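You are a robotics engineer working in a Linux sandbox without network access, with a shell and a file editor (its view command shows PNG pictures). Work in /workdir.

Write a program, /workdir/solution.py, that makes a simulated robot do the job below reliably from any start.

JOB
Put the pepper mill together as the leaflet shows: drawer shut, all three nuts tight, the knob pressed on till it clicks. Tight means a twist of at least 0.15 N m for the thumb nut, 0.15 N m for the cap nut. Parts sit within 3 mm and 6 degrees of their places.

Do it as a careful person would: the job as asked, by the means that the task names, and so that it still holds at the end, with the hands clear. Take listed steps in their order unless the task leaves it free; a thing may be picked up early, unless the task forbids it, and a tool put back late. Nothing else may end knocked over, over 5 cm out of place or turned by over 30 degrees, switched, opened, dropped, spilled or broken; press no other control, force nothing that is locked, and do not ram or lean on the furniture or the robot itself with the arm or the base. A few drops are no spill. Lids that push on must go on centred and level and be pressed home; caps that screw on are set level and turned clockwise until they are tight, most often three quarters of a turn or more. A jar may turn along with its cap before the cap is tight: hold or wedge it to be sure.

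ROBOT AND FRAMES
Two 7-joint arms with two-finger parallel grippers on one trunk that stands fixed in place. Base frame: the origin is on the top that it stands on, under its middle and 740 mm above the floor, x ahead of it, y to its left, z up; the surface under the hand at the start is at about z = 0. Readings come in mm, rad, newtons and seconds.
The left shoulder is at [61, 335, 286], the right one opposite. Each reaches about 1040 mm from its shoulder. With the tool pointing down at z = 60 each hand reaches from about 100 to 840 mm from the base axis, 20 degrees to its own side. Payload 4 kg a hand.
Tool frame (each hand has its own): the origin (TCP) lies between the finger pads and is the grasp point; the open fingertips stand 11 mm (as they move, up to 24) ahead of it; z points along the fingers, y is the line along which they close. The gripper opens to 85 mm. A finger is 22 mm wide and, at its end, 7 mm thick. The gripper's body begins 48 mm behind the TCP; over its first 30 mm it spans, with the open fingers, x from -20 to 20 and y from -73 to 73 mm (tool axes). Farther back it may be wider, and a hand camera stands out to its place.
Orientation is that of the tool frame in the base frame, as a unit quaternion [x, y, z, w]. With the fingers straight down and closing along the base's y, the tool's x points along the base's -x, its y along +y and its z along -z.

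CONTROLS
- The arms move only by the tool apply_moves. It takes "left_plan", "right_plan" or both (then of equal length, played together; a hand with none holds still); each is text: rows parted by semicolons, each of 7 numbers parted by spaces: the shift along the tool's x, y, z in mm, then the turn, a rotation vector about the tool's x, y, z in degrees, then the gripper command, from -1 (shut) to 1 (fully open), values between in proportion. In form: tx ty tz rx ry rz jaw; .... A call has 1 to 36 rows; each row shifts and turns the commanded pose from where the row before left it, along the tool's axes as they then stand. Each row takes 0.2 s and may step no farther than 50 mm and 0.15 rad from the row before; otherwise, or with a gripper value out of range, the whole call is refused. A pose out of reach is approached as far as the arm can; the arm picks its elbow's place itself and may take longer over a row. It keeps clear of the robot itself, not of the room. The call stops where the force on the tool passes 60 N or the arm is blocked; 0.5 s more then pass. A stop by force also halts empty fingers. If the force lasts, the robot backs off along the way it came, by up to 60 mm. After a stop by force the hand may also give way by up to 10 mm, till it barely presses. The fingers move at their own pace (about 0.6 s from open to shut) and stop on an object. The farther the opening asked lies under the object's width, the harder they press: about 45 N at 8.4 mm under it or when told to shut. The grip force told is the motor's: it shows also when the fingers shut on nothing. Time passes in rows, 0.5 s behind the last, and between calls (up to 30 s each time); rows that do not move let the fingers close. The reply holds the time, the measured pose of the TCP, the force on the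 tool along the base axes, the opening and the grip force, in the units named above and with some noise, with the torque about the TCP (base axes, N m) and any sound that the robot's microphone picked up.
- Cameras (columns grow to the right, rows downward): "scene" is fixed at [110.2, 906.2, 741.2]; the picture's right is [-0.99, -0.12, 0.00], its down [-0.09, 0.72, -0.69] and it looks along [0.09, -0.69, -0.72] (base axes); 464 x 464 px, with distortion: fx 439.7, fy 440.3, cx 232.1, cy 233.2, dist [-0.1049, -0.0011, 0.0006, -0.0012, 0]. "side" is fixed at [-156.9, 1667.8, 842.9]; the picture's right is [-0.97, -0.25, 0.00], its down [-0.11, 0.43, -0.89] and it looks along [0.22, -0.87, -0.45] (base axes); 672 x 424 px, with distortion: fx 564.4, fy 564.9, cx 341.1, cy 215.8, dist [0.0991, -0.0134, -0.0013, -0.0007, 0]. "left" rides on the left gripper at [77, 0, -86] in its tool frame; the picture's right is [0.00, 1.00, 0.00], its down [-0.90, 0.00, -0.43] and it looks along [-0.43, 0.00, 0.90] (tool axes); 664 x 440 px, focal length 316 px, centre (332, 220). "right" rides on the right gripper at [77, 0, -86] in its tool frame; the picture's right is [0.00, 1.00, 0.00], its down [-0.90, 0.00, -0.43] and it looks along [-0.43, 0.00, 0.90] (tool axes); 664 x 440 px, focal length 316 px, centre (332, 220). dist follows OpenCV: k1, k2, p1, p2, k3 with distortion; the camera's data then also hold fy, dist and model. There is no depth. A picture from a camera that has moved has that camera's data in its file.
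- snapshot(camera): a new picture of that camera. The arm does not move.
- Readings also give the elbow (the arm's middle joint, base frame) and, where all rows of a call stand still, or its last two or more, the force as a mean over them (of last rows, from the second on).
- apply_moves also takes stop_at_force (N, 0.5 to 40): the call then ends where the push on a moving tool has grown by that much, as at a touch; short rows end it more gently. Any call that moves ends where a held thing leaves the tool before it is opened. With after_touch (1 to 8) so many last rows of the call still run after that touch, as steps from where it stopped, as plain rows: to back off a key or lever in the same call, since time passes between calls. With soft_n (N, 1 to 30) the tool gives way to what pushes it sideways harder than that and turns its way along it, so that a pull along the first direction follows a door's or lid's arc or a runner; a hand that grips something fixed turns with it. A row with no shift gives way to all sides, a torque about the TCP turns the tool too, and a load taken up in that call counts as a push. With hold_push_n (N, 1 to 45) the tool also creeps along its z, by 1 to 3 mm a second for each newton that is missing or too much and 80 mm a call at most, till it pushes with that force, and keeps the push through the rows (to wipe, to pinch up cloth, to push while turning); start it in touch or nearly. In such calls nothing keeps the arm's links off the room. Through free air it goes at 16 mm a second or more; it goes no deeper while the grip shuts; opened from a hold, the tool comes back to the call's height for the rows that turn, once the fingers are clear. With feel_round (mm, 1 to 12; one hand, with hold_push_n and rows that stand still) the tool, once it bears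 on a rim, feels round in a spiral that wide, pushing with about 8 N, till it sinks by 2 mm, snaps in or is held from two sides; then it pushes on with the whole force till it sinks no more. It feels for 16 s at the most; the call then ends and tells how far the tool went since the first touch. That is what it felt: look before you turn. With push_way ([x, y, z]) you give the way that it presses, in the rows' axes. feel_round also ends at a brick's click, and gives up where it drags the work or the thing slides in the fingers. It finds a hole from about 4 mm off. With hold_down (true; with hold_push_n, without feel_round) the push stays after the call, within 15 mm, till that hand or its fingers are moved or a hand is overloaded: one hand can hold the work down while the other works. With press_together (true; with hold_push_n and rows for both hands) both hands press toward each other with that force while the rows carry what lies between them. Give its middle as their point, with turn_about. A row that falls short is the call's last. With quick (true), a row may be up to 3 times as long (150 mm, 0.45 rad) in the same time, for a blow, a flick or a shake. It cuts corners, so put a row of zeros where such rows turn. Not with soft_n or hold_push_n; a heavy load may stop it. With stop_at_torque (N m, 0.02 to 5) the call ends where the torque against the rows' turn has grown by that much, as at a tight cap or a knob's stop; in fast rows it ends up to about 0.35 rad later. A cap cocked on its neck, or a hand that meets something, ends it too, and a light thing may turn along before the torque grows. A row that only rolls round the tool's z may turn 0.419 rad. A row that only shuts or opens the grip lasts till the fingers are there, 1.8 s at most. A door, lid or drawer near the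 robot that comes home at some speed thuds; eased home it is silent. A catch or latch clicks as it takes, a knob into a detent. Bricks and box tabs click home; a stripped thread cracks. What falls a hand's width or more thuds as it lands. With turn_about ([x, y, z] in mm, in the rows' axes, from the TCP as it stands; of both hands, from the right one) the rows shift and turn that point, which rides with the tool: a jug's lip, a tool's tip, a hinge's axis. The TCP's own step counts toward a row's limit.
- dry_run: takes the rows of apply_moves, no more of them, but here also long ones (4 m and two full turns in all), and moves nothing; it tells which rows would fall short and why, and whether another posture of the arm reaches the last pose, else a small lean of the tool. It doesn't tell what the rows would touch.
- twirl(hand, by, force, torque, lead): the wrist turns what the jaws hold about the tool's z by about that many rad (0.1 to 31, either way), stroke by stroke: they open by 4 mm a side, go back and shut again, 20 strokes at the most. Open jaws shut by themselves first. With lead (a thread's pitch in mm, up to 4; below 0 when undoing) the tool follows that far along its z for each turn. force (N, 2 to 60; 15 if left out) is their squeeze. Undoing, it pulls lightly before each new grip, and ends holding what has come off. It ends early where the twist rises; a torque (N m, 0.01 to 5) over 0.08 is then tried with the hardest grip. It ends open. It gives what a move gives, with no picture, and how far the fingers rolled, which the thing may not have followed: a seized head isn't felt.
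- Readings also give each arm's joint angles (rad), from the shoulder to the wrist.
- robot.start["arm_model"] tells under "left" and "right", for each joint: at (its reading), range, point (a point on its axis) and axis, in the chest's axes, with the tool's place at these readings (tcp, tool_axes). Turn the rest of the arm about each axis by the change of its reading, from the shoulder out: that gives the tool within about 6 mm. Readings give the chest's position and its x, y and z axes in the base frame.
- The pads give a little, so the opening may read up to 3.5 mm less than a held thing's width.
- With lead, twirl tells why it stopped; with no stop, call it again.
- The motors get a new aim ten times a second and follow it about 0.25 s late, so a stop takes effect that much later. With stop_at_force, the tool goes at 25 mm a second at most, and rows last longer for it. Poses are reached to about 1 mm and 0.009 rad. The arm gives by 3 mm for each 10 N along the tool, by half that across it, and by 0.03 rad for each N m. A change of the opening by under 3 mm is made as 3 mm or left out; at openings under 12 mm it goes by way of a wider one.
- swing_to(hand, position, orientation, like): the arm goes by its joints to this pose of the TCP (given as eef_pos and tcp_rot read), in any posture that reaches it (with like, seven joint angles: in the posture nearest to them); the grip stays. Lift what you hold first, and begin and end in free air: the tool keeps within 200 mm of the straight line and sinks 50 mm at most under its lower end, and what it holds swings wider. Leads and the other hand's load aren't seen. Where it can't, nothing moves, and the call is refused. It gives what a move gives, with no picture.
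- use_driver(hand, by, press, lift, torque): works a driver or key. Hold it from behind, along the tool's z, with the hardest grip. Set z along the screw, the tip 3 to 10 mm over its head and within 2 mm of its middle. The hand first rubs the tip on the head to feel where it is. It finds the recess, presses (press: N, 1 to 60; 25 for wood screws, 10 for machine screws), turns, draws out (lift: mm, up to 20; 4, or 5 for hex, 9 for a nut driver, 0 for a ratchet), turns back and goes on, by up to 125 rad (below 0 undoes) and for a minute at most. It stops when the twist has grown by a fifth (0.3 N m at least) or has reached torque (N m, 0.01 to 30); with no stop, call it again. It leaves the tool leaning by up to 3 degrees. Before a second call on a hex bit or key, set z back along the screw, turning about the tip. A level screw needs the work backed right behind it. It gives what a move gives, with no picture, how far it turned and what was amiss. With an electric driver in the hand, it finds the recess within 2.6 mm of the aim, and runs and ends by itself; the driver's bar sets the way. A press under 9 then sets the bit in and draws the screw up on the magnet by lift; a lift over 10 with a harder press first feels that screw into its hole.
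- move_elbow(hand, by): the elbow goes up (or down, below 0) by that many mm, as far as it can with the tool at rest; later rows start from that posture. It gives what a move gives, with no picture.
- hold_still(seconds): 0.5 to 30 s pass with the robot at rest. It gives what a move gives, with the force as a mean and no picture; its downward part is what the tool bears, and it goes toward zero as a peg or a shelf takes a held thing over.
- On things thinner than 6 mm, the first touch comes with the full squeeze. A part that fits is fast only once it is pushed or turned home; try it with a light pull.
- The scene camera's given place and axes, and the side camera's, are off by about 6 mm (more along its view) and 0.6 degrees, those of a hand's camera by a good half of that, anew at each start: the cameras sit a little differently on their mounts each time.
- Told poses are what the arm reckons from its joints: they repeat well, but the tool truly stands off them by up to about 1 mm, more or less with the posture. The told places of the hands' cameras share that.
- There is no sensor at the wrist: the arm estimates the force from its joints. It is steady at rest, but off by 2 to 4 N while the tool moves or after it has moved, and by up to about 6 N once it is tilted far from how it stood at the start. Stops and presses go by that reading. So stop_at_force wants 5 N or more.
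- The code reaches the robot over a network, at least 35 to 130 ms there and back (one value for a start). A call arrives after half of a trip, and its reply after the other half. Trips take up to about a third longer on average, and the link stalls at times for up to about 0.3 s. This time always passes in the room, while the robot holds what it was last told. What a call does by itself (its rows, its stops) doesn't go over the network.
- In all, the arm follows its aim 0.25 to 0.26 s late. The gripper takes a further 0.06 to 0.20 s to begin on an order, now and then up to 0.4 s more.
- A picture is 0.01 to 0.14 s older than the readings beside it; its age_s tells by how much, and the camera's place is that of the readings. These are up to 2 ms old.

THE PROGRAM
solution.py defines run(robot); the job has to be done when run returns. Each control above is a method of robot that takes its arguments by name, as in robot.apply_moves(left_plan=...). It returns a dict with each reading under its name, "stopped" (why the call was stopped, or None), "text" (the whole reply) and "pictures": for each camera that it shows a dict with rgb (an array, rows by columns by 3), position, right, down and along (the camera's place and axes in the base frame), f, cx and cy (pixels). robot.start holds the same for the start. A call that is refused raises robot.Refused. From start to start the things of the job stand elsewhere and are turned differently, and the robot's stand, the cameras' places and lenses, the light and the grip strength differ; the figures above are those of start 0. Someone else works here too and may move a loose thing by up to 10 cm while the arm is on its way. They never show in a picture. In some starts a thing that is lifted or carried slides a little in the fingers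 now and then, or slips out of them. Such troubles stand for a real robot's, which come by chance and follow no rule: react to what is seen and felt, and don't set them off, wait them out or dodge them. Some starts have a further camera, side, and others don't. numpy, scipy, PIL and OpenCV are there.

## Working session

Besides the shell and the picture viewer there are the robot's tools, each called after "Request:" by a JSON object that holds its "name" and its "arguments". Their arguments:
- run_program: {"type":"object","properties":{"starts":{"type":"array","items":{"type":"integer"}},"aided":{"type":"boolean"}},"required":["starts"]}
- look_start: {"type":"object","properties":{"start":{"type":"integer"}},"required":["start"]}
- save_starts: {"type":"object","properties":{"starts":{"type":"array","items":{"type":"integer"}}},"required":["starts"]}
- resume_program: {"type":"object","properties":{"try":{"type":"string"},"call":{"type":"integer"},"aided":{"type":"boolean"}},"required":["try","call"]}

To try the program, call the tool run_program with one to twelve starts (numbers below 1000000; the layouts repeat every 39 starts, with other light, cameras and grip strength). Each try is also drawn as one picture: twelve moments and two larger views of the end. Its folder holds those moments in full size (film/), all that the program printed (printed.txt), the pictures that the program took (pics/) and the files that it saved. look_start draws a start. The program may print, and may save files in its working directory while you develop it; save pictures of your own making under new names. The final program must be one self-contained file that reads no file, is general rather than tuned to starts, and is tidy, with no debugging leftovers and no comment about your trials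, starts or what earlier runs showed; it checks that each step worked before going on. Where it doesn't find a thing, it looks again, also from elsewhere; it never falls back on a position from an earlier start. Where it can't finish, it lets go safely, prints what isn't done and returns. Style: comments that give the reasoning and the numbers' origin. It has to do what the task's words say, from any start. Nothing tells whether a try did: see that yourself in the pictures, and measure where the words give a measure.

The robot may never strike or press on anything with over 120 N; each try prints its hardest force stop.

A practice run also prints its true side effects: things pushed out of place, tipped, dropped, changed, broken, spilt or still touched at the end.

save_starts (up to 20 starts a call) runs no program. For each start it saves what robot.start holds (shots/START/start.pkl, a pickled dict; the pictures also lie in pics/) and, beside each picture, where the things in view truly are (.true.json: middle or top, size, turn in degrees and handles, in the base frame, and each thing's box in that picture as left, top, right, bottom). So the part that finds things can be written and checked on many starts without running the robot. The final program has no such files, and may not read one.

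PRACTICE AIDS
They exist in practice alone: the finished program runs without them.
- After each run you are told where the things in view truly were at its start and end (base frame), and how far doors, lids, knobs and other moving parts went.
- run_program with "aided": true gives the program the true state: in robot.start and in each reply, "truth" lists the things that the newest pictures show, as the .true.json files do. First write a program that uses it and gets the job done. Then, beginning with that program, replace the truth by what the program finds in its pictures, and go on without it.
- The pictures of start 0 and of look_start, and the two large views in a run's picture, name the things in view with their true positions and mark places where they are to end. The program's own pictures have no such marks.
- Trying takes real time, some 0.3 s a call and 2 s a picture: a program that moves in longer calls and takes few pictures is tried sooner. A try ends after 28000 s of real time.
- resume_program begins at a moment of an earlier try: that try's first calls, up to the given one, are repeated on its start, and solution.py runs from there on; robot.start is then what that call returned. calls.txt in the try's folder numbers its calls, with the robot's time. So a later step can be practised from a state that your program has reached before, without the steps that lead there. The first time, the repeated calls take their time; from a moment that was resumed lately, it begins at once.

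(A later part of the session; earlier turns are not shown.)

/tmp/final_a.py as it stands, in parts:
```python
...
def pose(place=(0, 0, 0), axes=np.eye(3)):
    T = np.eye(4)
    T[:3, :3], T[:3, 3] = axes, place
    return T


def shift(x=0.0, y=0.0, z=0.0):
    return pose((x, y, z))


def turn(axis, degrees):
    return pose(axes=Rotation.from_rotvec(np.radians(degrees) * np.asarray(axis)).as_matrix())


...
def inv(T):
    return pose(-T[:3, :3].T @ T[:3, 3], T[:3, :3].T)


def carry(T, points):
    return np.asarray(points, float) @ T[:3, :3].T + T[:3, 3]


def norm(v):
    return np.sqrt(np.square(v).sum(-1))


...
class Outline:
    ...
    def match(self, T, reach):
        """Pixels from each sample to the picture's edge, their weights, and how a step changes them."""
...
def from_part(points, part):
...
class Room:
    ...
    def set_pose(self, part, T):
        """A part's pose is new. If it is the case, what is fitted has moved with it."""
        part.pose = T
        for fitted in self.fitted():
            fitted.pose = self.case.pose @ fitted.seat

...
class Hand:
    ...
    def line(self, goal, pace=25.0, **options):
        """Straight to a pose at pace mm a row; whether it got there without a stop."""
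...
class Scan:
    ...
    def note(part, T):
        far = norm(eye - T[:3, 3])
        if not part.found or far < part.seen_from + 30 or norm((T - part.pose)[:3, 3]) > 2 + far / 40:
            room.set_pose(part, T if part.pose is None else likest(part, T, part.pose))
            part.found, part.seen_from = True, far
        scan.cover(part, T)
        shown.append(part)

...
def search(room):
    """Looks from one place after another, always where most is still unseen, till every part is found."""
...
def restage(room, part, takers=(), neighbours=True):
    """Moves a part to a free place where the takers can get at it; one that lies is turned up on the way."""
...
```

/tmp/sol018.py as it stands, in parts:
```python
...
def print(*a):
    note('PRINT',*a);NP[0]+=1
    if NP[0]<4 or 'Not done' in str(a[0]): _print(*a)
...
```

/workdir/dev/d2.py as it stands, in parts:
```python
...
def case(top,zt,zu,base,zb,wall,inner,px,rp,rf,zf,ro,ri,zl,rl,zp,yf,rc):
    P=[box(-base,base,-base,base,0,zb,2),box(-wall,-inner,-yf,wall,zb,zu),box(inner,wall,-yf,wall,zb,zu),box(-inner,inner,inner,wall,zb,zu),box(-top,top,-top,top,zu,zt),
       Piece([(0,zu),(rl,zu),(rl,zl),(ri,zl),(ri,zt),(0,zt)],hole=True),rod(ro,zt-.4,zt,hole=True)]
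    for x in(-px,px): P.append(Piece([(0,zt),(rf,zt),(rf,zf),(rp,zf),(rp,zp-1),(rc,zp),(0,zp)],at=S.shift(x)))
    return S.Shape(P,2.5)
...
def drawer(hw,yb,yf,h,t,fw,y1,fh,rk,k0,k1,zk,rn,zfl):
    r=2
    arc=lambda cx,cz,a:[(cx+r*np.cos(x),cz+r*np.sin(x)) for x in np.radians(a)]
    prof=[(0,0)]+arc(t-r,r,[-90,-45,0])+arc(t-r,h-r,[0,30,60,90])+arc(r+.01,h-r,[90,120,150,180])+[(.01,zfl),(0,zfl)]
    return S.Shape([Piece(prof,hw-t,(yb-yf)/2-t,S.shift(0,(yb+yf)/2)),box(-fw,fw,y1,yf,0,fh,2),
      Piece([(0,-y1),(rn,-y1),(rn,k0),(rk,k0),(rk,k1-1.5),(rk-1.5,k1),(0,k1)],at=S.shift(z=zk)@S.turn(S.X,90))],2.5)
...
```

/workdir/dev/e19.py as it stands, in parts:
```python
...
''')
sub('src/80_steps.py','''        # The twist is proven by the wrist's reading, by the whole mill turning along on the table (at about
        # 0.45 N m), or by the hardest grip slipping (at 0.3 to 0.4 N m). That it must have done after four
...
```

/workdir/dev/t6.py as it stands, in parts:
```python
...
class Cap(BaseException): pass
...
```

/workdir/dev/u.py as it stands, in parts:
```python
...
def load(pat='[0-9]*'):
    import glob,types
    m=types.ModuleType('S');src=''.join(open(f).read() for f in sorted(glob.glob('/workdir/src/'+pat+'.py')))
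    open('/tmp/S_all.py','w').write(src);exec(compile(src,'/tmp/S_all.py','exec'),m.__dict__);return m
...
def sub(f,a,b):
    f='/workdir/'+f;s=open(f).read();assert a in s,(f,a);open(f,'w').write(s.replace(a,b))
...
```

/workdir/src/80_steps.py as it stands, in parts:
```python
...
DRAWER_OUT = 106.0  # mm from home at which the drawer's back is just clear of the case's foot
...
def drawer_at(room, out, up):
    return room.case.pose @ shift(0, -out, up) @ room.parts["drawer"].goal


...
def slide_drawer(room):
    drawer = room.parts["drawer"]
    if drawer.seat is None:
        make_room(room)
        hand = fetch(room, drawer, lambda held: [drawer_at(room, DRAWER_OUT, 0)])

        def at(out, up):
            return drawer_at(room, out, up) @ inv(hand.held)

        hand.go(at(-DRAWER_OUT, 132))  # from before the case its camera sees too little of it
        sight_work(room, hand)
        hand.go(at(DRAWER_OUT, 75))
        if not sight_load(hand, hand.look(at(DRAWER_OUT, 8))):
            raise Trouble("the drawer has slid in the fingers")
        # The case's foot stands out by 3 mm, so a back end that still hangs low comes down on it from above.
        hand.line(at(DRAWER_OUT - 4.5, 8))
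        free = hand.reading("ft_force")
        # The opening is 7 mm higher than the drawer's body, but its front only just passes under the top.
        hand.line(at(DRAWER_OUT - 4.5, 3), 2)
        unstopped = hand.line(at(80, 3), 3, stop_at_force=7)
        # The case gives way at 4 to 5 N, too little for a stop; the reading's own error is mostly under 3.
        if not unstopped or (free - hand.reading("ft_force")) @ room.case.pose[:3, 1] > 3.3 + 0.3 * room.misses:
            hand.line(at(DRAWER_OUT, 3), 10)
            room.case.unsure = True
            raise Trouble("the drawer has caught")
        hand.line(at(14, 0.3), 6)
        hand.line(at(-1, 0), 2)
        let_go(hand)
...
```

View /workdir/pics/pure.png

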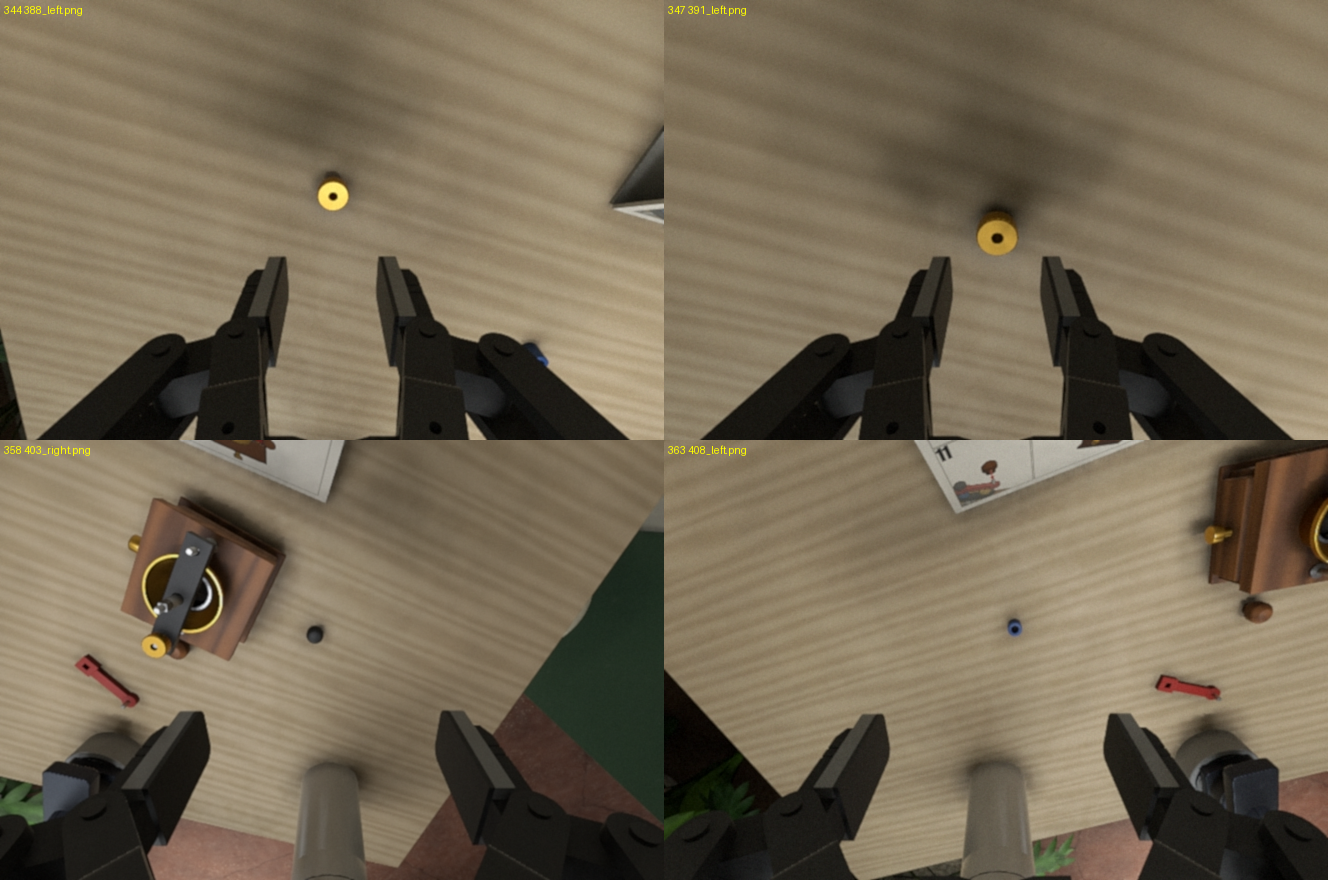

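```bash
cd /workdir && cat > dev/slips.py <<'EOF'
import glob,re,pickle,numpy as np,os
for f in sorted(glob.glob('/workdir/runs/*/log.txt')):
    L=open(f).read().split('\n');d=os.path.dirname(f)
    for i,l in enumerate(L):
        m=re.search(r'PRINT \w+: the (.*) has slipped out',l)
        if not m: continue
        prev=[x for x in L[:i] if re.match(r'\d+ \d+s',x)][-2:]
        P=[np.array(eval(re.search(r'\[[^\]]*\] yaw',x).group(0)[:-4])) for x in prev];n=int(prev[-1].split()[0])
        out=None
        for g in sorted(glob.glob(d+'/v/*.pkl')):
            if int(g[-8:-4])<=n: continue
            V=pickle.load(open(g,'rb'));p=V.get('parts',{}).get(m.group(1))
            if p is None: break
            if p[1]: out=p[0];break
        s='lost' if out is None else 'went %4.0f lean %3.0f'%(np.linalg.norm(out[:2,3]-P[1][:2]),np.degrees(np.arccos(np.clip(out[2,2],-1,1))))
        st=[x for x in L[i:i+120] if 'SETTLE '+m.group(1) in x][:1]
        print(os.path.basename(d).ljust(13),m.group(1).ljust(12),prev[-1].split()[2],'z %3.0f->%3.0f'%(P[0][2],P[1][2]),'dxy %3.0f'%np.linalg.norm((P[1]-P[0])[:2]),s,re.search(r'lean \d+',st[0]).group(0) if st else '')
EOF
python3 dev/slips.py | sort -k2,3
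```

```text
009_start1    case         apply z  84->124 dxy   0 went   23 lean   0 
010_start7    case         swing z 126->129 dxy  33 went   51 lean   0 
009_start8    drawer       swing z  79->237 dxy 129 went  132 lean   0 
009_start0    knob         swing z  72->182 dxy 282 lost 
010_start7    ring burr    swing z  67-> 66 dxy  91 went   39 lean   0 lean 0
009_start1    thumb nut 2  swing z  69->164 dxy 270 lost 
014_start46   bridge       apply z 146->146 dxy   0 went   48 lean   0 lean 0
015_start42   bridge       apply z 146->146 dxy   0 went   95 lean   0 lean 0
011_start32   bridge       swing z  66->122 dxy 168 went   14 lean   0 lean 0
015_start42   bridge       swing z 240->148 dxy 110 went  106 lean   0 lean 0
015_start85   bridge       swing z  66->123 dxy 180 went   46 lean   0 lean 0
011_start24   cap nut      apply z  37-> 39 dxy   1 went   17 lean   0 lean 0
011_start32   cap nut      apply z  28-> 68 dxy   1 went   31 lean  46 lean 46
014_start41   cap nut      apply z  86-> 86 dxy   0 went   75 lean   0 lean 0
014_start46   cap nut      apply z  86-> 86 dxy   0 went   92 lean  90 lean 90
014_start49   cap nut      apply z  86-> 86 dxy   0 went   61 lean 180 lean 180
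015_start42   cap nut      apply z  32-> 73 dxy   1 went   68 lean  90 lean 90
015_start42   cap nut      apply z  86-> 86 dxy   0 went   63 lean   0 lean 180
015_start49   cap nut      apply z  86-> 86 dxy   0 went   59 lean   0 lean 0
015_start68   cap nut      apply z  28-> 68 dxy   0 went    1 lean   0 lean 0
014_start41   crank        apply z 130->129 dxy   0 went   87 lean   0 lean 0
014_start44   crank        apply z 130->129 dxy   0 went  141 lean   0 lean 90
014_start48   crank        apply z 130->130 dxy   0 went   96 lean   0 lean 0
014_start49   crank        apply z 129->129 dxy   0 went   69 lean 169 lean 0
015_start44   crank        apply z 130->129 dxy   0 went   74 lean   0 lean 0
015_start49   crank        apply z  35-> 75 dxy  10 went   71 lean  90 lean 90
015_start49   crank        apply z 130->129 dxy   0 went   48 lean  90 lean 90
014_start48   drawer       apply z 167->167 dxy   0 went   89 lean   0 lean 0
015_start42   drawer       apply z 168->168 dxy   0 went  121 lean   0 lean 0
015_start42   drawer       swing z  85->104 dxy   3 went   23 lean   0 lean 0
015_start68   drawer       swing z  78-> 99 dxy  74 went   52 lean   0 lean 0
015_start70   drawer       swing z  82->106 dxy  32 went   58 lean   0 lean 0
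013_start32   hopper       apply z  42-> 82 dxy   0 went   12 lean   0 lean 0
014_start41   hopper       apply z 121->120 dxy   0 went   55 lean  68 lean 68
014_start46   hopper       apply z 120->120 dxy   0 went   62 lean   0 lean 0
014_start49   hopper       apply z 120->120 dxy   0 went   67 lean   0 lean 0
015_start42   hopper       apply z 120->120 dxy   0 went   71 lean   0 lean 0
015_start49   hopper       apply z 120->120 dxy   0 went   53 lean   0 lean 0
011_start28   hopper       swing z  76->161 dxy 119 went   38 lean   0 lean 0
013_start60   hopper       swing z  78-> 77 dxy 102 went   27 lean   0 lean 0
014_start64   hopper       swing z  76->138 dxy 146 went   33 lean   0 lean 0
016_start89   hopper       swing z  78-> 79 dxy 110 went   44 lean   0 lean 0
014_start44   knob         apply z  29-> 46 dxy  32 lost 
014_start46   knob         apply z  93-> 93 dxy   0 went  108 lean  67 lean 180
014_start48   knob         apply z  93-> 93 dxy   0 went   31 lean  90 lean 136
014_start49   knob         apply z  93-> 93 dxy   0 went  155 lean  90 lean 90
015_start42   knob         apply z  94-> 94 dxy   0 went    5 lean   0 lean 180
015_start44   knob         apply z  94-> 94 dxy   0 went   12 lean   0 lean 0
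015_start49   knob         apply z  93-> 93 dxy   0 went  155 lean  90 lean 90
013_start32   ring burr    swing z  69-> 67 dxy 174 went   21 lean   0 lean 0
013_start40   ring burr    swing z  72-> 72 dxy 244 went    8 lean   0 lean 0
013_start40   ring burr    swing z  75->114 dxy  63 went   14 lean   0 lean 0
014_start41   ring burr    apply z 100-> 99 dxy   0 went   41 lean 180 lean 180
014_start44   ring burr    apply z  99-> 99 dxy   0 went   46 lean   0 lean 0
014_start48   ring burr    apply z 100-> 99 dxy   0 went   50 lean   0 lean 0
014_start48   ring burr    swing z  80-> 69 dxy  30 went   95 lean   0 lean 0
014_start49   ring burr    apply z 100-> 99 dxy   0 went   46 lean   0 lean 0
014_start51   ring burr    swing z  74->240 dxy 205 went  203 lean   0 lean 0
015_start44   ring burr    apply z 100->100 dxy   0 went   44 lean   0 lean 0
015_start49   ring burr    apply z 100->100 dxy   0 went   84 lean  90 lean 90
015_start77   ring burr    apply z  34-> 75 dxy   0 went    1 lean   0 lean 0
014_start41   shaft        apply z 158->158 dxy   0 went   29 lean  97 lean 97
014_start44   shaft        apply z 158->158 dxy   0 went    7 lean  97 lean 97
014_start46   shaft        apply z 158->158 dxy   0 went   14 lean  97 lean 97
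015_start44   shaft        apply z 157->157 dxy   0 went   45 lean  97 lean 97
014_start51   shaft        swing z 220->223 dxy  83 went   33 lean   0 lean 0
016_start89   shaft        swing z 118->134 dxy  70 went   25 lean   0 lean 0
014_start44   spacer       apply z  86-> 86 dxy   0 went    3 lean  90 lean 90
014_start48   spacer       apply z  86-> 86 dxy   0 went   12 lean  90 lean 90
015_start42   spacer       apply z  86-> 86 dxy   0 went   36 lean  90 lean 90
015_start44   spacer       apply z  86-> 86 dxy   0 went   86 lean  90 lean 90
011_start30   spacer       swing z  67->240 dxy 107 went    4 lean   0 lean 0
015_start77   spacer       swing z  67-> 83 dxy  39 went   14 lean   0 lean 0
014_start41   thumb nut 1  apply z  86-> 85 dxy   0 went   67 lean   0 lean 180
014_start44   thumb nut 2  apply z  85-> 85 dxy   0 went  128 lean   0 lean 0
014_start46   thumb nut 1  apply z  86-> 85 dxy   0 went   56 lean 180 lean 180
014_start48   thumb nut 1  apply z  85-> 85 dxy   0 went   21 lean 180 lean 180
014_start48   thumb nut 1  swing z  70-> 70 dxy   0 went   37 lean 180 lean 180
014_start49   thumb nut 2  apply z  86-> 86 dxy   0 went   14 lean   0 lean 90
015_start44   thumb nut 2  apply z  86-> 86 dxy   0 went   95 lean   0 lean 0
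015_start49   thumb nut 2  apply z  86-> 86 dxy   0 went   34 lean   0 lean 0
015_start77   thumb nut 2  swing z  69->148 dxy 161 went   40 lean  53 lean 180
018_start143  bridge       swing z  66-> 76 dxy  16 went    7 lean   0 lean 0
018_start141  cap nut      apply z  28-> 66 dxy  10 went    7 lean   0 lean 0
016_start109  knob         swing z  68-> 68 dxy   0 went   54 lean  66 lean 66
018_start143  shaft        swing z 119->141 dxy  17 went   21 lean  97 lean 97
016_start109  thumb nut 1  swing z  69->150 dxy  29 went   10 lean   0 lean 0
018_start145  thumb nut 2  swing z  69->101 dxy 102 went   39 lean  90 lean 90
018_start145  thumb nut 2  swing z  70-> 70 dxy   2 went   18 lean 180 lean 180
```

```bash
cd /workdir && rm -rf /tmp/src021 && cp -r src /tmp/src021 && cd dev && python3 - <<'EOF'
from u import *
sub('src/80_steps.py','''    if drawer.seat is None:
        make_room(room)
        hand = fetch(room, drawer, lambda held: [drawer_at(room, DRAWER_OUT, 0)])

        def at(out, up):
            return drawer_at(room, out, up) @ inv(hand.held)
''','''    if drawer.seat is None:
        # Lying against the case, as after a miss, it hides which end of that is the open one.
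        if from_part(carry(drawer.pose, drawer.shape.sparse), room.case).min() < 10:
            room.case.unsure = True
            restage(room, drawer)
        make_room(room)
        hand, back = fetch(room, drawer, lambda held: [drawer_at(room, DRAWER_OUT, 0)]), drawer.shape.high[1]

        def at(out, up, aside=0.0, askew=0.0):
            return drawer_at(room, out, up) @ shift(aside, back) @ turn(Z, askew) @ shift(y=-back) @ inv(hand.held)
''')
sub('src/80_steps.py','''        hand.line(at(DRAWER_OUT - 4.5, 8))
''','''        hand.line(at(DRAWER_OUT - 4.5, 8, -2.5))
''')
sub('src/80_steps.py','''        hand.line(at(DRAWER_OUT - 4.5, 3), 2)
''','''        hand.line(at(DRAWER_OUT - 4.5, 3, -2.5), 2)
        # Sideways it has 1 mm of play, which the arm's own error uses up. So one corner goes in first, 6 mm deep and
        # well clear of its side, and is laid against that; the other then clears its own. That takes up 3 mm of error.
        for out, aside, askew in ((93.5, -2.5, 5), (93.5, 2, 5), (89, 2, 0)):
            hand.line(at(out, 3, aside, askew), 3)
''')
EOF
cd .. && cat > dev/t9.py <<'EOF'
import sys
ERR=[0,2,-2,8]
_sw9,_lg9,_fe9,_mr9,_sd9,_rs9=sight_work,let_go,fetch,make_room,slide_drawer,restage
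class Again(BaseException): pass
def holder9(room): return next((h for h in room.hands if h.load is room.parts['drawer']),None)
def sight_work(room,hand,place=None):
    _sw9(room,hand,place)
    if hand.load.name=='drawer' and ERR: note('INJECT',ERR[0]); room.set_pose(room.case, room.case.pose@shift(ERR[0]))
def let_go(hand,*a):
    if sys._getframe(1).f_code.co_name=='slide_drawer' and ERR:
        room=hand.room
        if len(ERR)>1:
            hand.line(drawer_at(room,14,.5)@inv(hand.held),4); hand.line(drawer_at(room,112,3)@inv(hand.held),6)
            hand.way_out=hand.aim[:3,3]+60*Z
        room.set_pose(room.case, room.case.pose@shift(-ERR.pop(0)))
        if ERR: raise Again()
    _lg9(hand,*a)
def fetch(room,part,goals): return holder9(room) or _fe9(room,part,goals)
def make_room(room):
    if not holder9(room): _mr9(room)
def slide_drawer(room):
    while True:
        try: return _sd9(room)
        except Again: pass
        except Trouble as t:
            if 'caught' in str(t) and ERR: ERR.pop(0)
            raise
def stack(room,*a): raise Cap()
CAP=1300
EOF
grep -n "def from_part" -A8 src/*.py; python3 dev/fakelog.py 0 t6.py 2>&1 | tail -5; cat dev/fakelog.py | head -30
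```

```text
src/30_arm.py:129:def from_part(points, part):
src/30_arm.py-130-    p = carry(inv(part.pose), points)
src/30_arm.py-131-    shape = part.shape
src/30_arm.py-132-    if part.name == "case":
src/30_arm.py-133-        p[..., 0] = np.abs(p[..., 0])
src/30_arm.py-134-        return np.min([from_box(p, shape.low, np.array([62, 62, 10])),
src/30_arm.py-135-                       from_box(p, np.array([-59, -59, 0]), np.array([59, 59, 70])),
src/30_arm.py-136-                       from_rod(p, (POST_X, 0, 70), (POST_X, 0, POST_TOP - 3), 3)], 0)
src/30_arm.py-137-    if part.name == "shaft":
1386.5476301950812 ['case']
# the logging build against the toy world
import sys,os;sys.path.insert(0,'/workdir/dev')
import fake;from fake import *
os.makedirs('/tmp/fl',exist_ok=True);os.chdir('/tmp/fl')
exec(''.join(open('/workdir/dev/'+f).read() for f in ['logwrap.py']+sys.argv[2:]),S.__dict__)
k=int(sys.argv[1]);R=S.Room;S.Room=S._Room;F[0]=f=Fake(k);S.Room=R
def mk(r): f.room.robot=r;return f.room
S._Room=mk;S.run(f);print(f.st['time_s'],[p.name for p in f.W if not p.done])
```

```bash
cd /workdir && python3 dev/fakelog.py 0 t6.py t9.py 2>&1 | tail -5; grep -E "INJECT|PRINT|=====" /tmp/fl/log.txt | tail; cat src/*.py dev/logwrap.py dev/t6.py dev/t9.py > solution.py
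```

```text
time cap
336.12080151735023 ['case', 'ring burr', 'shaft', 'hopper', 'bridge', 'thumb nut 1', 'thumb nut 2', 'spacer', 'crank', 'cap nut', 'knob']
   # ===== calibrate
   # ===== make_room
   # ===== calibrate
   # ===== slide_drawer
   # INJECT 0
   # INJECT 2
   # INJECT -2
   # INJECT 8
   # ===== stack ring burr
   # PRINT time cap
```

Request:
{"name": "run_program", "arguments": {"starts": [183,135,139,56,82,89,90,95], "aided": true}}

```text
start 183: the program ran to its end; ended at 686 s after 428 calls; force stops 0; side effects: none; picture: runs/023_start183/film.png
truly, at the start (base frame, mm): mill case middle [253.0, 108.0, 61.0], turned 135.0 degrees; mill drawer middle [428.0, 290.0, 20.0], turned -135.0 degrees; ring burr middle [-33.0, -106.0, 11.0], turned -20.0 degrees; burr shaft middle [272.0, -25.0, 46.0], turned 137.0 degrees; hopper middle [2.0, 167.0, 15.0], turned 125.0 degrees; bridge bar middle [345.0, 200.0, 5.0], turned -21.0 degrees; spacer sleeve middle [262.0, 260.0, 9.0], turned -89.0 degrees; crank middle [124.0, 178.0, 12.0], turned 53.0 degrees; thumb nut middle [312.0, 293.0, 7.0], turned 5.0 degrees; thumb nut middle [381.0, 382.0, 7.0], turned 12.0 degrees; cap nut middle [225.0, -82.0, 10.0], turned -51.0 degrees; wooden knob middle [187.0, -122.0, 15.0], turned 84.0 degrees; leaflet middle [514.0, 11.0, 133.0], turned -135.0 degrees
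truly, at the end (base frame, mm): mill case middle [222.0, 50.0, 61.0], turned 162.0 degrees; mill drawer middle [229.0, 71.0, 30.0], turned 162.0 degrees; ring burr middle [-33.0, -106.0, 11.0], turned -20.0 degrees; burr shaft middle [276.0, -27.0, 46.0], turned 138.0 degrees; hopper middle [2.0, 167.0, 15.0], turned 125.0 degrees; bridge bar middle [225.0, 324.0, 5.0], turned 30.0 degrees; spacer sleeve middle [401.0, 126.0, 9.0], turned -68.0 degrees; crank middle [124.0, 178.0, 12.0], turned 53.0 degrees; thumb nut middle [312.0, 293.0, 7.0], turned 5.0 degrees; thumb nut middle [381.0, 382.0, 7.0], turned 12.0 degrees; cap nut middle [225.0, -82.0, 10.0], turned -51.0 degrees; wooden knob middle [187.0, -122.0, 15.0], turned 84.0 degrees; leaflet middle [514.0, 11.0, 133.0], turned -135.0 degrees
slide_drawer: the case is not where it was
slide_drawer: the case is not where it was
slide_drawer: the fingers met something on their way to the drawer's knob
time cap

start 135: the program ran to its end; ended at 774 s after 449 calls; force stops 0; side effects: none; picture: runs/023_start135/film.png
truly, at the start (base frame, mm): mill case middle [332.0, 197.0, 61.0], turned -94.0 degrees; mill drawer middle [304.0, 486.0, 20.0], turned -61.0 degrees; ring burr middle [137.0, 143.0, 11.0], turned 48.0 degrees; burr shaft middle [411.0, -20.0, 46.0], turned -106.0 degrees; hopper middle [307.0, -46.0, 15.0], turned 142.0 degrees; bridge bar middle [543.0, 378.0, 5.0], turned -91.0 degrees; spacer sleeve middle [389.0, 307.0, 9.0], turned -106.0 degrees; crank middle [305.0, -232.0, 12.0], turned 161.0 degrees; thumb nut middle [189.0, 331.0, 7.0], turned 130.0 degrees; thumb nut middle [462.0, 40.0, 7.0], turned -43.0 degrees; cap nut middle [118.0, 84.0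, 10.0], turned -169.0 degrees; wooden knob middle [223.0, 144.0, 15.0], turned -4.0 degrees; leaflet middle [601.0, 93.0, 133.0], turned -88.0 degrees
truly, at the end (base frame, mm): mill case middle [389.0, 180.0, 61.0], turned -127.0 degrees; mill drawer middle [372.0, 193.0, 30.0], turned -127.0 degrees; ring burr middle [137.0, 143.0, 11.0], turned 48.0 degrees; burr shaft middle [411.0, -20.0, 46.0], turned -106.0 degrees; hopper middle [307.0, -46.0, 15.0], turned 142.0 degrees; bridge bar middle [556.0, 380.0, 5.0], turned -75.0 degrees; spacer sleeve middle [389.0, 307.0, 9.0], turned -106.0 degrees; crank middle [305.0, -232.0, 12.0], turned 161.0 degrees; thumb nut middle [189.0, 331.0, 7.0], turned 130.0 degrees; thumb nut middle [462.0, 40.0, 7.0], turned -43.0 degrees; cap nut middle [118.0, 84.0, 10.0], turned -169.0 degrees; wooden knob middle [223.0, 144.0, 15.0], turned -4.0 degrees; leaflet middle [628.0, 92.0, 133.0], turned -94.0 degrees
slide_drawer: the case is not where it was
slide_drawer: the case is not where it was
slide_drawer: the fingers met something on their way to the drawer's knob
time cap

start 139: the program ran to its end; ended at 1154 s after 689 calls; force stops 0; side effects: none; picture: runs/023_start139/film.png
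truly, at the start (base frame, mm): mill case middle [357.0, -273.0, 61.0], turned 5.0 degrees; mill drawer middle [298.0, -62.0, 20.0], turned -75.0 degrees; ring burr middle [392.0, -395.0, 11.0], turned 61.0 degrees; burr shaft middle [183.0, -363.0, 46.0], turned 35.0 degrees; hopper middle [132.0, -459.0, 15.0], turned 127.0 degrees; bridge bar middle [360.0, 176.0, 5.0], turned -116.0 degrees; spacer sleeve middle [360.0, 81.0, 9.0], turned 61.0 degrees; crank middle [532.0, -486.0, 12.0], turned -123.0 degrees; thumb nut middle [405.0, -31.0, 7.0], turned -73.0 degrees; thumb nut middle [275.0, 86.0, 7.0], turned -65.0 degrees; cap nut middle [217.0, -168.0, 10.0], turned 177.0 degrees; wooden knob middle [143.0, -160.0, 15.0], turned -143.0 degrees; leaflet middle [552.0, -200.0, 133.0], turned -90.0 degrees
truly, at the end (base frame, mm): mill case middle [222.0, 27.0, 66.0], turned 61.0 degrees; mill drawer middle [100.0, 151.0, 20.0], turned 149.0 degrees; ring burr middle [175.0, -75.0, 11.0], turned 66.0 degrees; burr shaft middle [183.0, -363.0, 46.0], turned 35.0 degrees; hopper middle [132.0, -459.0, 15.0], turned 127.0 degrees; bridge bar middle [360.0, 176.0, 5.0], turned -116.0 degrees; spacer sleeve middle [360.0, 81.0, 9.0], turned 61.0 degrees; crank middle [532.0, -486.0, 12.0], turned -123.0 degrees; thumb nut middle [401.0, -126.0, 7.0], turned -124.0 degrees; thumb nut middle [275.0, 86.0, 7.0], turned -65.0 degrees; cap nut middle [217.0, -168.0, 10.0], turned 177.0 degrees; wooden knob middle [143.0, -160.0, 15.0], turned -143.0 degrees
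slide_drawer: the drawer has slid in the fingers
slide_drawer: the case is not where it was
slide_drawer: the drawer does not sit as it should
Stopping, as 14 tries at slide_drawer have failed. Not done: drawer, ring burr, shaft, hopper, bridge, thumb nut 1, thumb nut 2, spacer, crank, cap nut, knob

start 56: the program ran to its end; ended at 619 s after 402 calls; force stops 0; side effects: none; picture: runs/023_start56/film.png
truly, at the start (base frame, mm): mill case middle [277.0, -79.0, 61.0], turned -8.0 degrees; mill drawer middle [131.0, 108.0, 20.0], turned 101.0 degrees; ring burr middle [122.0, -34.0, 11.0], turned 81.0 degrees; burr shaft middle [20.0, -215.0, 46.0], turned 131.0 degrees; hopper middle [239.0, -232.0, 15.0], turned 119.0 degrees; bridge bar middle [180.0, 300.0, 5.0], turned -97.0 degrees; spacer sleeve middle [297.0, 58.0, 9.0], turned -83.0 degrees; crank middle [350.0, -289.0, 12.0], turned 65.0 degrees; thumb nut middle [259.0, 241.0, 7.0], turned -127.0 degrees; thumb nut middle [257.0, 151.0, 7.0], turned -162.0 degrees; cap nut middle [267.0, -398.0, 10.0], turned -39.0 degrees; wooden knob middle [149.0, -349.0, 15.0], turned -61.0 degrees; leaflet middle [510.0, -171.0, 133.0], turned -91.0 degrees
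truly, at the end (base frame, mm): mill case middle [268.0, -12.0, 61.0], turned 21.0 degrees; mill drawer middle [291.0, -107.0, 26.0], turned -8.0 degrees; ring burr middle [122.0, -34.0, 11.0], turned 81.0 degrees; burr shaft middle [20.0, -215.0, 46.0], turned 131.0 degrees; hopper middle [100.0, -177.0, 15.0], turned 136.0 degrees; bridge bar middle [180.0, 300.0, 5.0], turned -97.0 degrees; spacer sleeve middle [304.0, 77.0, 9.0], turned -89.0 degrees; crank middle [350.0, -289.0, 12.0], turned 65.0 degrees; thumb nut middle [259.0, 241.0, 7.0], turned -127.0 degrees; thumb nut middle [257.0, 151.0, 7.0], turned -162.0 degrees; cap nut middle [267.0, -398.0, 10.0], turned -39.0 degrees; wooden knob middle [149.0, -349.0, 15.0], turned -61.0 degrees
slide_drawer: the case is not where it was
slide_drawer: the drawer is not where it was
slide_drawer: the case is not where it was
Stopping, as 14 tries at slide_drawer have failed. Not done: drawer, ring burr, shaft, hopper, bridge, thumb nut 1, thumb nut 2, spacer, crank, cap nut, knob

start 82: the program ran to its end; ended at 647 s after 348 calls; force stops 0; side effects: none; picture: runs/023_start82/film.png
truly, at the start (base frame, mm): mill case middle [352.0, -205.0, 61.0], turned 17.0 degrees; mill drawer middle [193.0, -78.0, 20.0], turned 143.0 degrees; ring burr middle [282.0, -320.0, 11.0], turned 158.0 degrees; burr shaft middle [185.0, -234.0, 46.0], turned 33.0 degrees; hopper middle [619.0, -268.0, 15.0], turned 76.0 degrees; bridge bar middle [-104.0, -51.0, 5.0], turned 109.0 degrees; spacer sleeve middle [210.0, 172.0, 9.0], turned 79.0 degrees; crank middle [408.0, -374.0, 12.0], turned -55.0 degrees; thumb nut middle [59.0, -79.0, 7.0], turned 80.0 degrees; thumb nut middle [70.0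, 176.0, 7.0], turned 78.0 degrees; cap nut middle [298.0, -399.0, 10.0], turned -122.0 degrees; wooden knob middle [354.0, -446.0, 15.0], turned 66.0 degrees; leaflet middle [483.0, 5.0, 133.0], turned -47.0 degrees
truly, at the end (base frame, mm): mill case middle [315.0, -144.0, 61.0], turned 43.0 degrees; mill drawer middle [371.0, -224.0, 26.0], turned 15.0 degrees; ring burr middle [282.0, -320.0, 11.0], turned 158.0 degrees; burr shaft middle [185.0, -234.0, 46.0], turned 33.0 degrees; hopper middle [619.0, -268.0, 15.0], turned 76.0 degrees; bridge bar middle [-104.0, -51.0, 5.0], turned 109.0 degrees; spacer sleeve middle [210.0, 172.0, 9.0], turned 79.0 degrees; crank middle [525.0, -325.0, 12.0], turned -55.0 degrees; thumb nut middle [59.0, -79.0, 7.0], turned 80.0 degrees; thumb nut middle [70.0, 176.0, 7.0], turned 78.0 degrees; cap nut middle [298.0, -399.0, 10.0], turned -122.0 degrees; wooden knob middle [354.0, -446.0, 15.0], turned 66.0 degrees; leaflet middle [483.0, 5.0, 133.0], turned -47.0 degrees
slide_drawer: the case is not where it was
slide_drawer: the drawer does not sit as it should
Stopping, as not found: drawer. Not done: drawer, ring burr, shaft, hopper, bridge, thumb nut 1, thumb nut 2, spacer, crank, cap nut, knob

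start 89: the program ran to its end; ended at 1305 s after 681 calls; force stops 0; side effects: none; picture: runs/023_start89/film.png
truly, at the start (base frame, mm): mill case middle [371.0, -197.0, 61.0], turned 76.0 degrees; mill drawer middle [220.0, 71.0, 20.0], turned -15.0 degrees; ring burr middle [239.0, -142.0, 11.0], turned -120.0 degrees; burr shaft middle [217.0, -547.0, 46.0], turned -161.0 degrees; hopper middle [237.0, -419.0, 15.0], turned -64.0 degrees; bridge bar middle [215.0, 247.0, 5.0], turned 4.0 degrees; spacer sleeve middle [477.0, 22.0, 9.0], turned -7.0 degrees; crank middle [469.0, -522.0, 12.0], turned -152.0 degrees; thumb nut middle [554.0, 212.0, 7.0], turned 73.0 degrees; thumb nut middle [462.0, 101.0, 7.0], turned -20.0 degrees; cap nut middle [281.0, -318.0, 10.0], turned 150.0 degrees; wooden knob middle [312.0, -85.0, 15.0], turned 39.0 degrees; leaflet middle [631.0, -77.0, 133.0], turned -90.0 degrees
truly, at the end (base frame, mm): mill case middle [340.0, -130.0, 61.0], turned 38.0 degrees; mill drawer middle [388.0, -214.0, 26.0], turned 9.0 degrees; ring burr middle [239.0, -142.0, 11.0], turned -120.0 degrees; burr shaft middle [217.0, -547.0, 46.0], turned -161.0 degrees; hopper middle [237.0, -419.0, 15.0], turned -64.0 degrees; bridge bar middle [215.0, 247.0, 5.0], turned 4.0 degrees; spacer sleeve middle [477.0, 22.0, 9.0], turned -7.0 degrees; crank middle [469.0, -522.0, 12.0], turned -152.0 degrees; thumb nut middle [554.0, 212.0, 7.0], turned 73.0 degrees; thumb nut middle [462.0, 101.0, 7.0], turned -20.0 degrees; cap nut middle [281.0, -318.0, 10.0], turned 150.0 degrees; wooden knob middle [299.0, -70.0, 16.0], turned 31.0 degrees
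slide_drawer: the drawer has slipped out of the right hand
slide_drawer: the drawer has slipped out of the right hand
slide_drawer: the drawer has slipped out of the right hand
time cap

start 90: the program ran to its end; ended at 1267 s after 698 calls; force stops 0; side effects: none; picture: runs/023_start90/film.png
truly, at the start (base frame, mm): mill case middle [311.0, -145.0, 61.0], turned -41.0 degrees; mill drawer middle [158.0, -60.0, 20.0], turned -163.0 degrees; ring burr middle [379.0, -388.0, 11.0], turned -173.0 degrees; burr shaft middle [505.0, -270.0, 46.0], turned -117.0 degrees; hopper middle [491.0, -392.0, 15.0], turned 139.0 degrees; bridge bar middle [230.0, 58.0, 5.0], turned -61.0 degrees; spacer sleeve middle [130.0, 213.0, 9.0], turned 52.0 degrees; crank middle [649.0, -243.0, 12.0], turned -112.0 degrees; thumb nut middle [4.0, -151.0, 7.0], turned 179.0 degrees; thumb nut middle [175.0, -200.0, 7.0], turned -116.0 degrees; cap nut middle [478.0, -176.0, 10.0], turned 5.0 degrees; wooden knob middle [133.0, -256.0, 15.0], turned -128.0 degrees; leaflet middle [482.0, 19.0, 133.0], turned -45.0 degrees
truly, at the end (base frame, mm): mill case middle [395.0, -165.0, 61.0], turned -89.0 degrees; mill drawer middle [204.0, -74.0, 20.0], turned -90.0 degrees; ring burr middle [379.0, -388.0, 11.0], turned -173.0 degrees; burr shaft middle [505.0, -270.0, 46.0], turned -117.0 degrees; hopper middle [491.0, -392.0, 15.0], turned 139.0 degrees; bridge bar middle [230.0, 58.0, 5.0], turned -61.0 degrees; spacer sleeve middle [130.0, 213.0, 9.0], turned 52.0 degrees; crank middle [649.0, -243.0, 12.0], turned -112.0 degrees; thumb nut middle [4.0, -151.0, 7.0], turned 179.0 degrees; thumb nut middle [175.0, -200.0, 7.0], turned -116.0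 degrees; cap nut middle [478.0, -176.0, 10.0], turned 5.0 degrees; wooden knob middle [133.0, -256.0, 15.0], turned -128.0 degrees; leaflet middle [500.0, 44.0, 133.0], turned -41.0 degrees
slide_drawer: the drawer or a neighbour of it has been moved
slide_drawer: the case is not where it was
slide_drawer: the drawer has slipped out of the left hand
Stopping, as 14 tries at slide_drawer have failed. Not done: drawer, ring burr, shaft, hopper, bridge, thumb nut 1, thumb nut 2, spacer, crank, cap nut, knob

start 95: the program ran to its end; ended at 680 s after 388 calls; force stops 0; side effects: none; picture: runs/023_start95/film.png
truly, at the start (base frame, mm): mill case middle [277.0, -79.0, 61.0], turned -8.0 degrees; mill drawer middle [131.0, 108.0, 20.0], turned 101.0 degrees; ring burr middle [122.0, -34.0, 11.0], turned 81.0 degrees; burr shaft middle [20.0, -215.0, 46.0], turned 131.0 degrees; hopper middle [239.0, -232.0, 15.0], turned 119.0 degrees; bridge bar middle [180.0, 300.0, 5.0], turned -97.0 degrees; spacer sleeve middle [297.0, 58.0, 9.0], turned -83.0 degrees; crank middle [350.0, -289.0, 12.0], turned 65.0 degrees; thumb nut middle [259.0, 241.0, 7.0], turned -127.0 degrees; thumb nut middle [257.0, 151.0, 7.0], turned -162.0 degrees; cap nut middle [267.0, -398.0, 10.0], turned -39.0 degrees; wooden knob middle [149.0, -349.0, 15.0], turned -61.0 degrees; leaflet middle [510.0, -171.0, 133.0], turned -91.0 degrees
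truly, at the end (base frame, mm): mill case middle [281.0, -15.0, 61.0], turned 2.0 degrees; mill drawer middle [282.0, -36.0, 30.0], turned 2.0 degrees; ring burr middle [122.0, -34.0, 11.0], turned 81.0 degrees; burr shaft middle [20.0, -215.0, 46.0], turned 131.0 degrees; hopper middle [100.0, -152.0, 15.0], turned 143.0 degrees; bridge bar middle [180.0, 300.0, 5.0], turned -97.0 degrees; spacer sleeve middle [175.0, 150.0, 9.0], turned -137.0 degrees; crank middle [350.0, -289.0, 12.0], turned 65.0 degrees; thumb nut middle [259.0, 241.0, 7.0], turned -127.0 degrees; thumb nut middle [257.0, 151.0, 7.0], turned -162.0 degrees; cap nut middle [267.0, -398.0, 10.0], turned -39.0 degrees; wooden knob middle [149.0, -349.0, 15.0], turned -61.0 degrees; leaflet middle [510.0, -171.0, 133.0], turned -91.0 degrees
slide_drawer: the drawer or a neighbour of it has been moved
slide_drawer: the case is not where it was
slide_drawer: the drawer does not sit as it should
time cap
```

```bash
cd /workdir && cp /tmp/final_a.py solution.py; for d in runs/023_start*; do echo "== $d"; sed -n '/===== slide_drawer/,$p' $d/log.txt | awk "/^[0-9]/{n=\$1} /INJECT|PRINT|BAD front|# front/{print n, \$0} /stop_at_force': 7/{f=1; print n, \"PUSH\"} f&&/# case/{print n, \$0; f=0}" | sed 's/case \[.*\] moved/moved/; s/ *# / /; s/\] \[.*/]/; s/PRINT slide_drawer: //; s/front \[.*\]/front/' | cut -c1-90 | tr '\n' ';' ; echo; done
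```

```text
== runs/023_start135
104 INJECT 0;116 PUSH;125 moved [-0.43, 0.66, -0.51];125 INJECT 2;136 PUSH;145 moved [0.3, 0.04, 0.02];145 INJECT -2;156 PUSH;165 moved [0.0, 0.0, 0.0];165 the case is not where it was;215 INJECT 8;227 PUSH;235 moved [0.0, 0.0, 0.0];235 the case is not where it was;251 the fingers met something on their way to the drawer's knob;259 the fingers met something on their way to the drawer's knob;267 the fingers met something on their way to the drawer's knob;280 the drawer does not sit as it should;302 BAD front 179;335 BAD front -150;335 the case is not where it was;361 front 0;441 PUSH;449 moved [0.86, 0.86, -0.04];449 PRINT time cap;
== runs/023_start139
84 INJECT 0;95 PUSH;104 moved [0.01, -0.06, 0.48];104 INJECT 2;115 PUSH;124 moved [1.15, 2.03, 1.4];124 INJECT -2;135 PUSH;144 moved [-0.3, 0.25, -0.26];144 INJECT 8;149 the drawer has slid in the fingers;181 INJECT 8;192 PUSH;200 moved [0.0, 0.0, 0.0];200 the case is not where it was;233 the drawer does not sit as it should;249 front 0;280 BAD front -27;280 the case is not where it was;305 front 4;336 front 5;372 the case is not where it was;409 the case is not where it was;437 the case is not where it was;479 the case is not where it was;507 the case is not where it was;542 the case is not where it was;574 the case is not where it was;606 the case is not where it was;634 the case is not where it was;671 the case is not where it was;671 PRINT Stopping, as 14 tries at slide_drawer have failed. Not done: drawer, ring burr, ;
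== runs/023_start183
99 INJECT 0;110 PUSH;119 moved [0.61, 0.26, 0.24];119 INJECT 2;130 PUSH;139 moved [0.0, 0.0, 0.0];139 the case is not where it was;190 INJECT -2;201 PUSH;210 moved [-0.32, 0.37, -0.04];210 INJECT 8;221 PUSH;229 moved [0.0, 0.0, 0.0];229 the case is not where it was;245 the fingers met something on their way to the drawer's knob;257 the fingers met something on their way to the drawer's knob;270 the drawer does not sit as it should;313 BAD front -180;344 front 0;420 PUSH;428 moved [0.01, 1.0, 0.26];428 PRINT time cap;
== runs/023_start56
116 INJECT 0;127 PUSH;136 moved [0.03, 0.18, -0.24];136 INJECT 2;147 PUSH;156 moved [0.04, 0.0, 0.37];156 INJECT -2;167 PUSH;176 moved [19.44, 68.08, -25.89];176 the case is not where it was;221 the drawer is not where it was;241 INJECT 8;252 PUSH;261 moved [0.0, 0.0, 0.0];261 the case is not where it was;276 the fingers met something on their way to the drawer's knob;288 the fingers met something on their way to the drawer's knob;304 the fingers met something on their way to the drawer's knob;316 the fingers met something on their way to the drawer's knob;328 the fingers met something on their way to the drawer's knob;340 the fingers met something on their way to the drawer's knob;352 the fingers met something on their way to the drawer's knob;364 the fingers met something on their way to the drawer's knob;376 the fingers met something on their way to the drawer's knob;388 the fingers met something on their way to the drawer's knob;400 the fingers met something on their way to the drawer's knob;400 PRINT Stopping, as 14 tries at slide_drawer have failed. Not done: drawer, ring burr, ;
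== runs/023_start82
107 INJECT 0;118 PUSH;127 moved [0.07, -0.11, -0.09];127 INJECT 2;138 PUSH;147 moved [0.07, 0.4, 0.07];147 INJECT -2;158 PUSH;167 moved [-0.83, 0.66, -1.0];167 INJECT 8;178 PUSH;187 moved [0.0, 0.0, 0.0];187 the case is not where it was;208 the drawer does not sit as it should;347 PRINT Stopping, as not found: drawer. Not done: drawer, ring burr, shaft, hopper, brid;
== runs/023_start89
106 INJECT 0;117 PUSH;126 moved [0.05, -0.06, -0.09];126 INJECT 2;137 PUSH;141 the drawer has slipped out of the right hand;173 the drawer has slipped out of the right hand;180 front 0;201 the drawer has slipped out of the right hand;212 front 0;233 moved [-0.06, -0.1, 0.12];233 INJECT 2;244 PUSH;253 moved [0.43, -0.39, -0.02];253 INJECT -2;264 PUSH;273 moved [-1.14, 0.62, -0.9];273 INJECT 8;284 PUSH;293 moved [0.0, 0.0, 0.0];293 the case is not where it was;313 the drawer does not sit as it should;408 BAD front -180;414 how the drawer lies is not to be made out;426 how the drawer lies is not to be made out;565 how the drawer lies is not to be made out;577 how the drawer lies is not to be made out;681 PRINT time cap;
== runs/023_start90
111 the drawer or a neighbour of it has been moved;126 INJECT 0;138 PUSH;148 moved [0.0, 0.0, 0.0];148 the case is not where it was;261 front 1;297 INJECT 2;308 PUSH;317 moved [0.75, -0.07, 0.98];317 INJECT -2;326 the drawer has slipped out of the left hand;337 how the drawer lies is not to be made out;374 front 0;397 INJECT -2;408 PUSH;417 moved [-1.15, 0.2, -0.73];417 INJECT 8;428 PUSH;436 moved [0.0, 0.0, 0.0];436 the case is not where it was;480 the fingers met something on their way to the drawer's knob;488 the fingers met something on their way to the drawer's knob;500 the fingers met something on their way to the drawer's knob;516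 the fingers met something on their way to the drawer's knob;532 the fingers met something on their way to the drawer's knob;540 the fingers met something on their way to the drawer's knob;553 the drawer does not sit as it should;612 front 0;646 BAD front 58;646 the case is not where it was;663 front -1;697 BAD front 31;697 the case is not where it was;697 PRINT Stopping, as 14 tries at slide_drawer have failed. Not done: drawer, ring burr, ;
== runs/023_start95
72 the drawer or a neighbour of it has been moved;116 INJECT 0;127 PUSH;136 moved [0.26, 0.21, 0.3];136 INJECT 2;147 PUSH;156 moved [0.97, 0.29, 0.95];156 INJECT -2;167 PUSH;176 moved [-0.62, -0.13, -0.44];176 INJECT 8;187 PUSH;195 moved [0.0, 0.0, 0.0];195 the case is not where it was;211 the drawer does not sit as it should;268 front 0;298 BAD front -15;298 the case is not where it was;304 front 0;380 PUSH;388 moved [-0.56, 1.25, 0.16];388 PRINT time cap;
```

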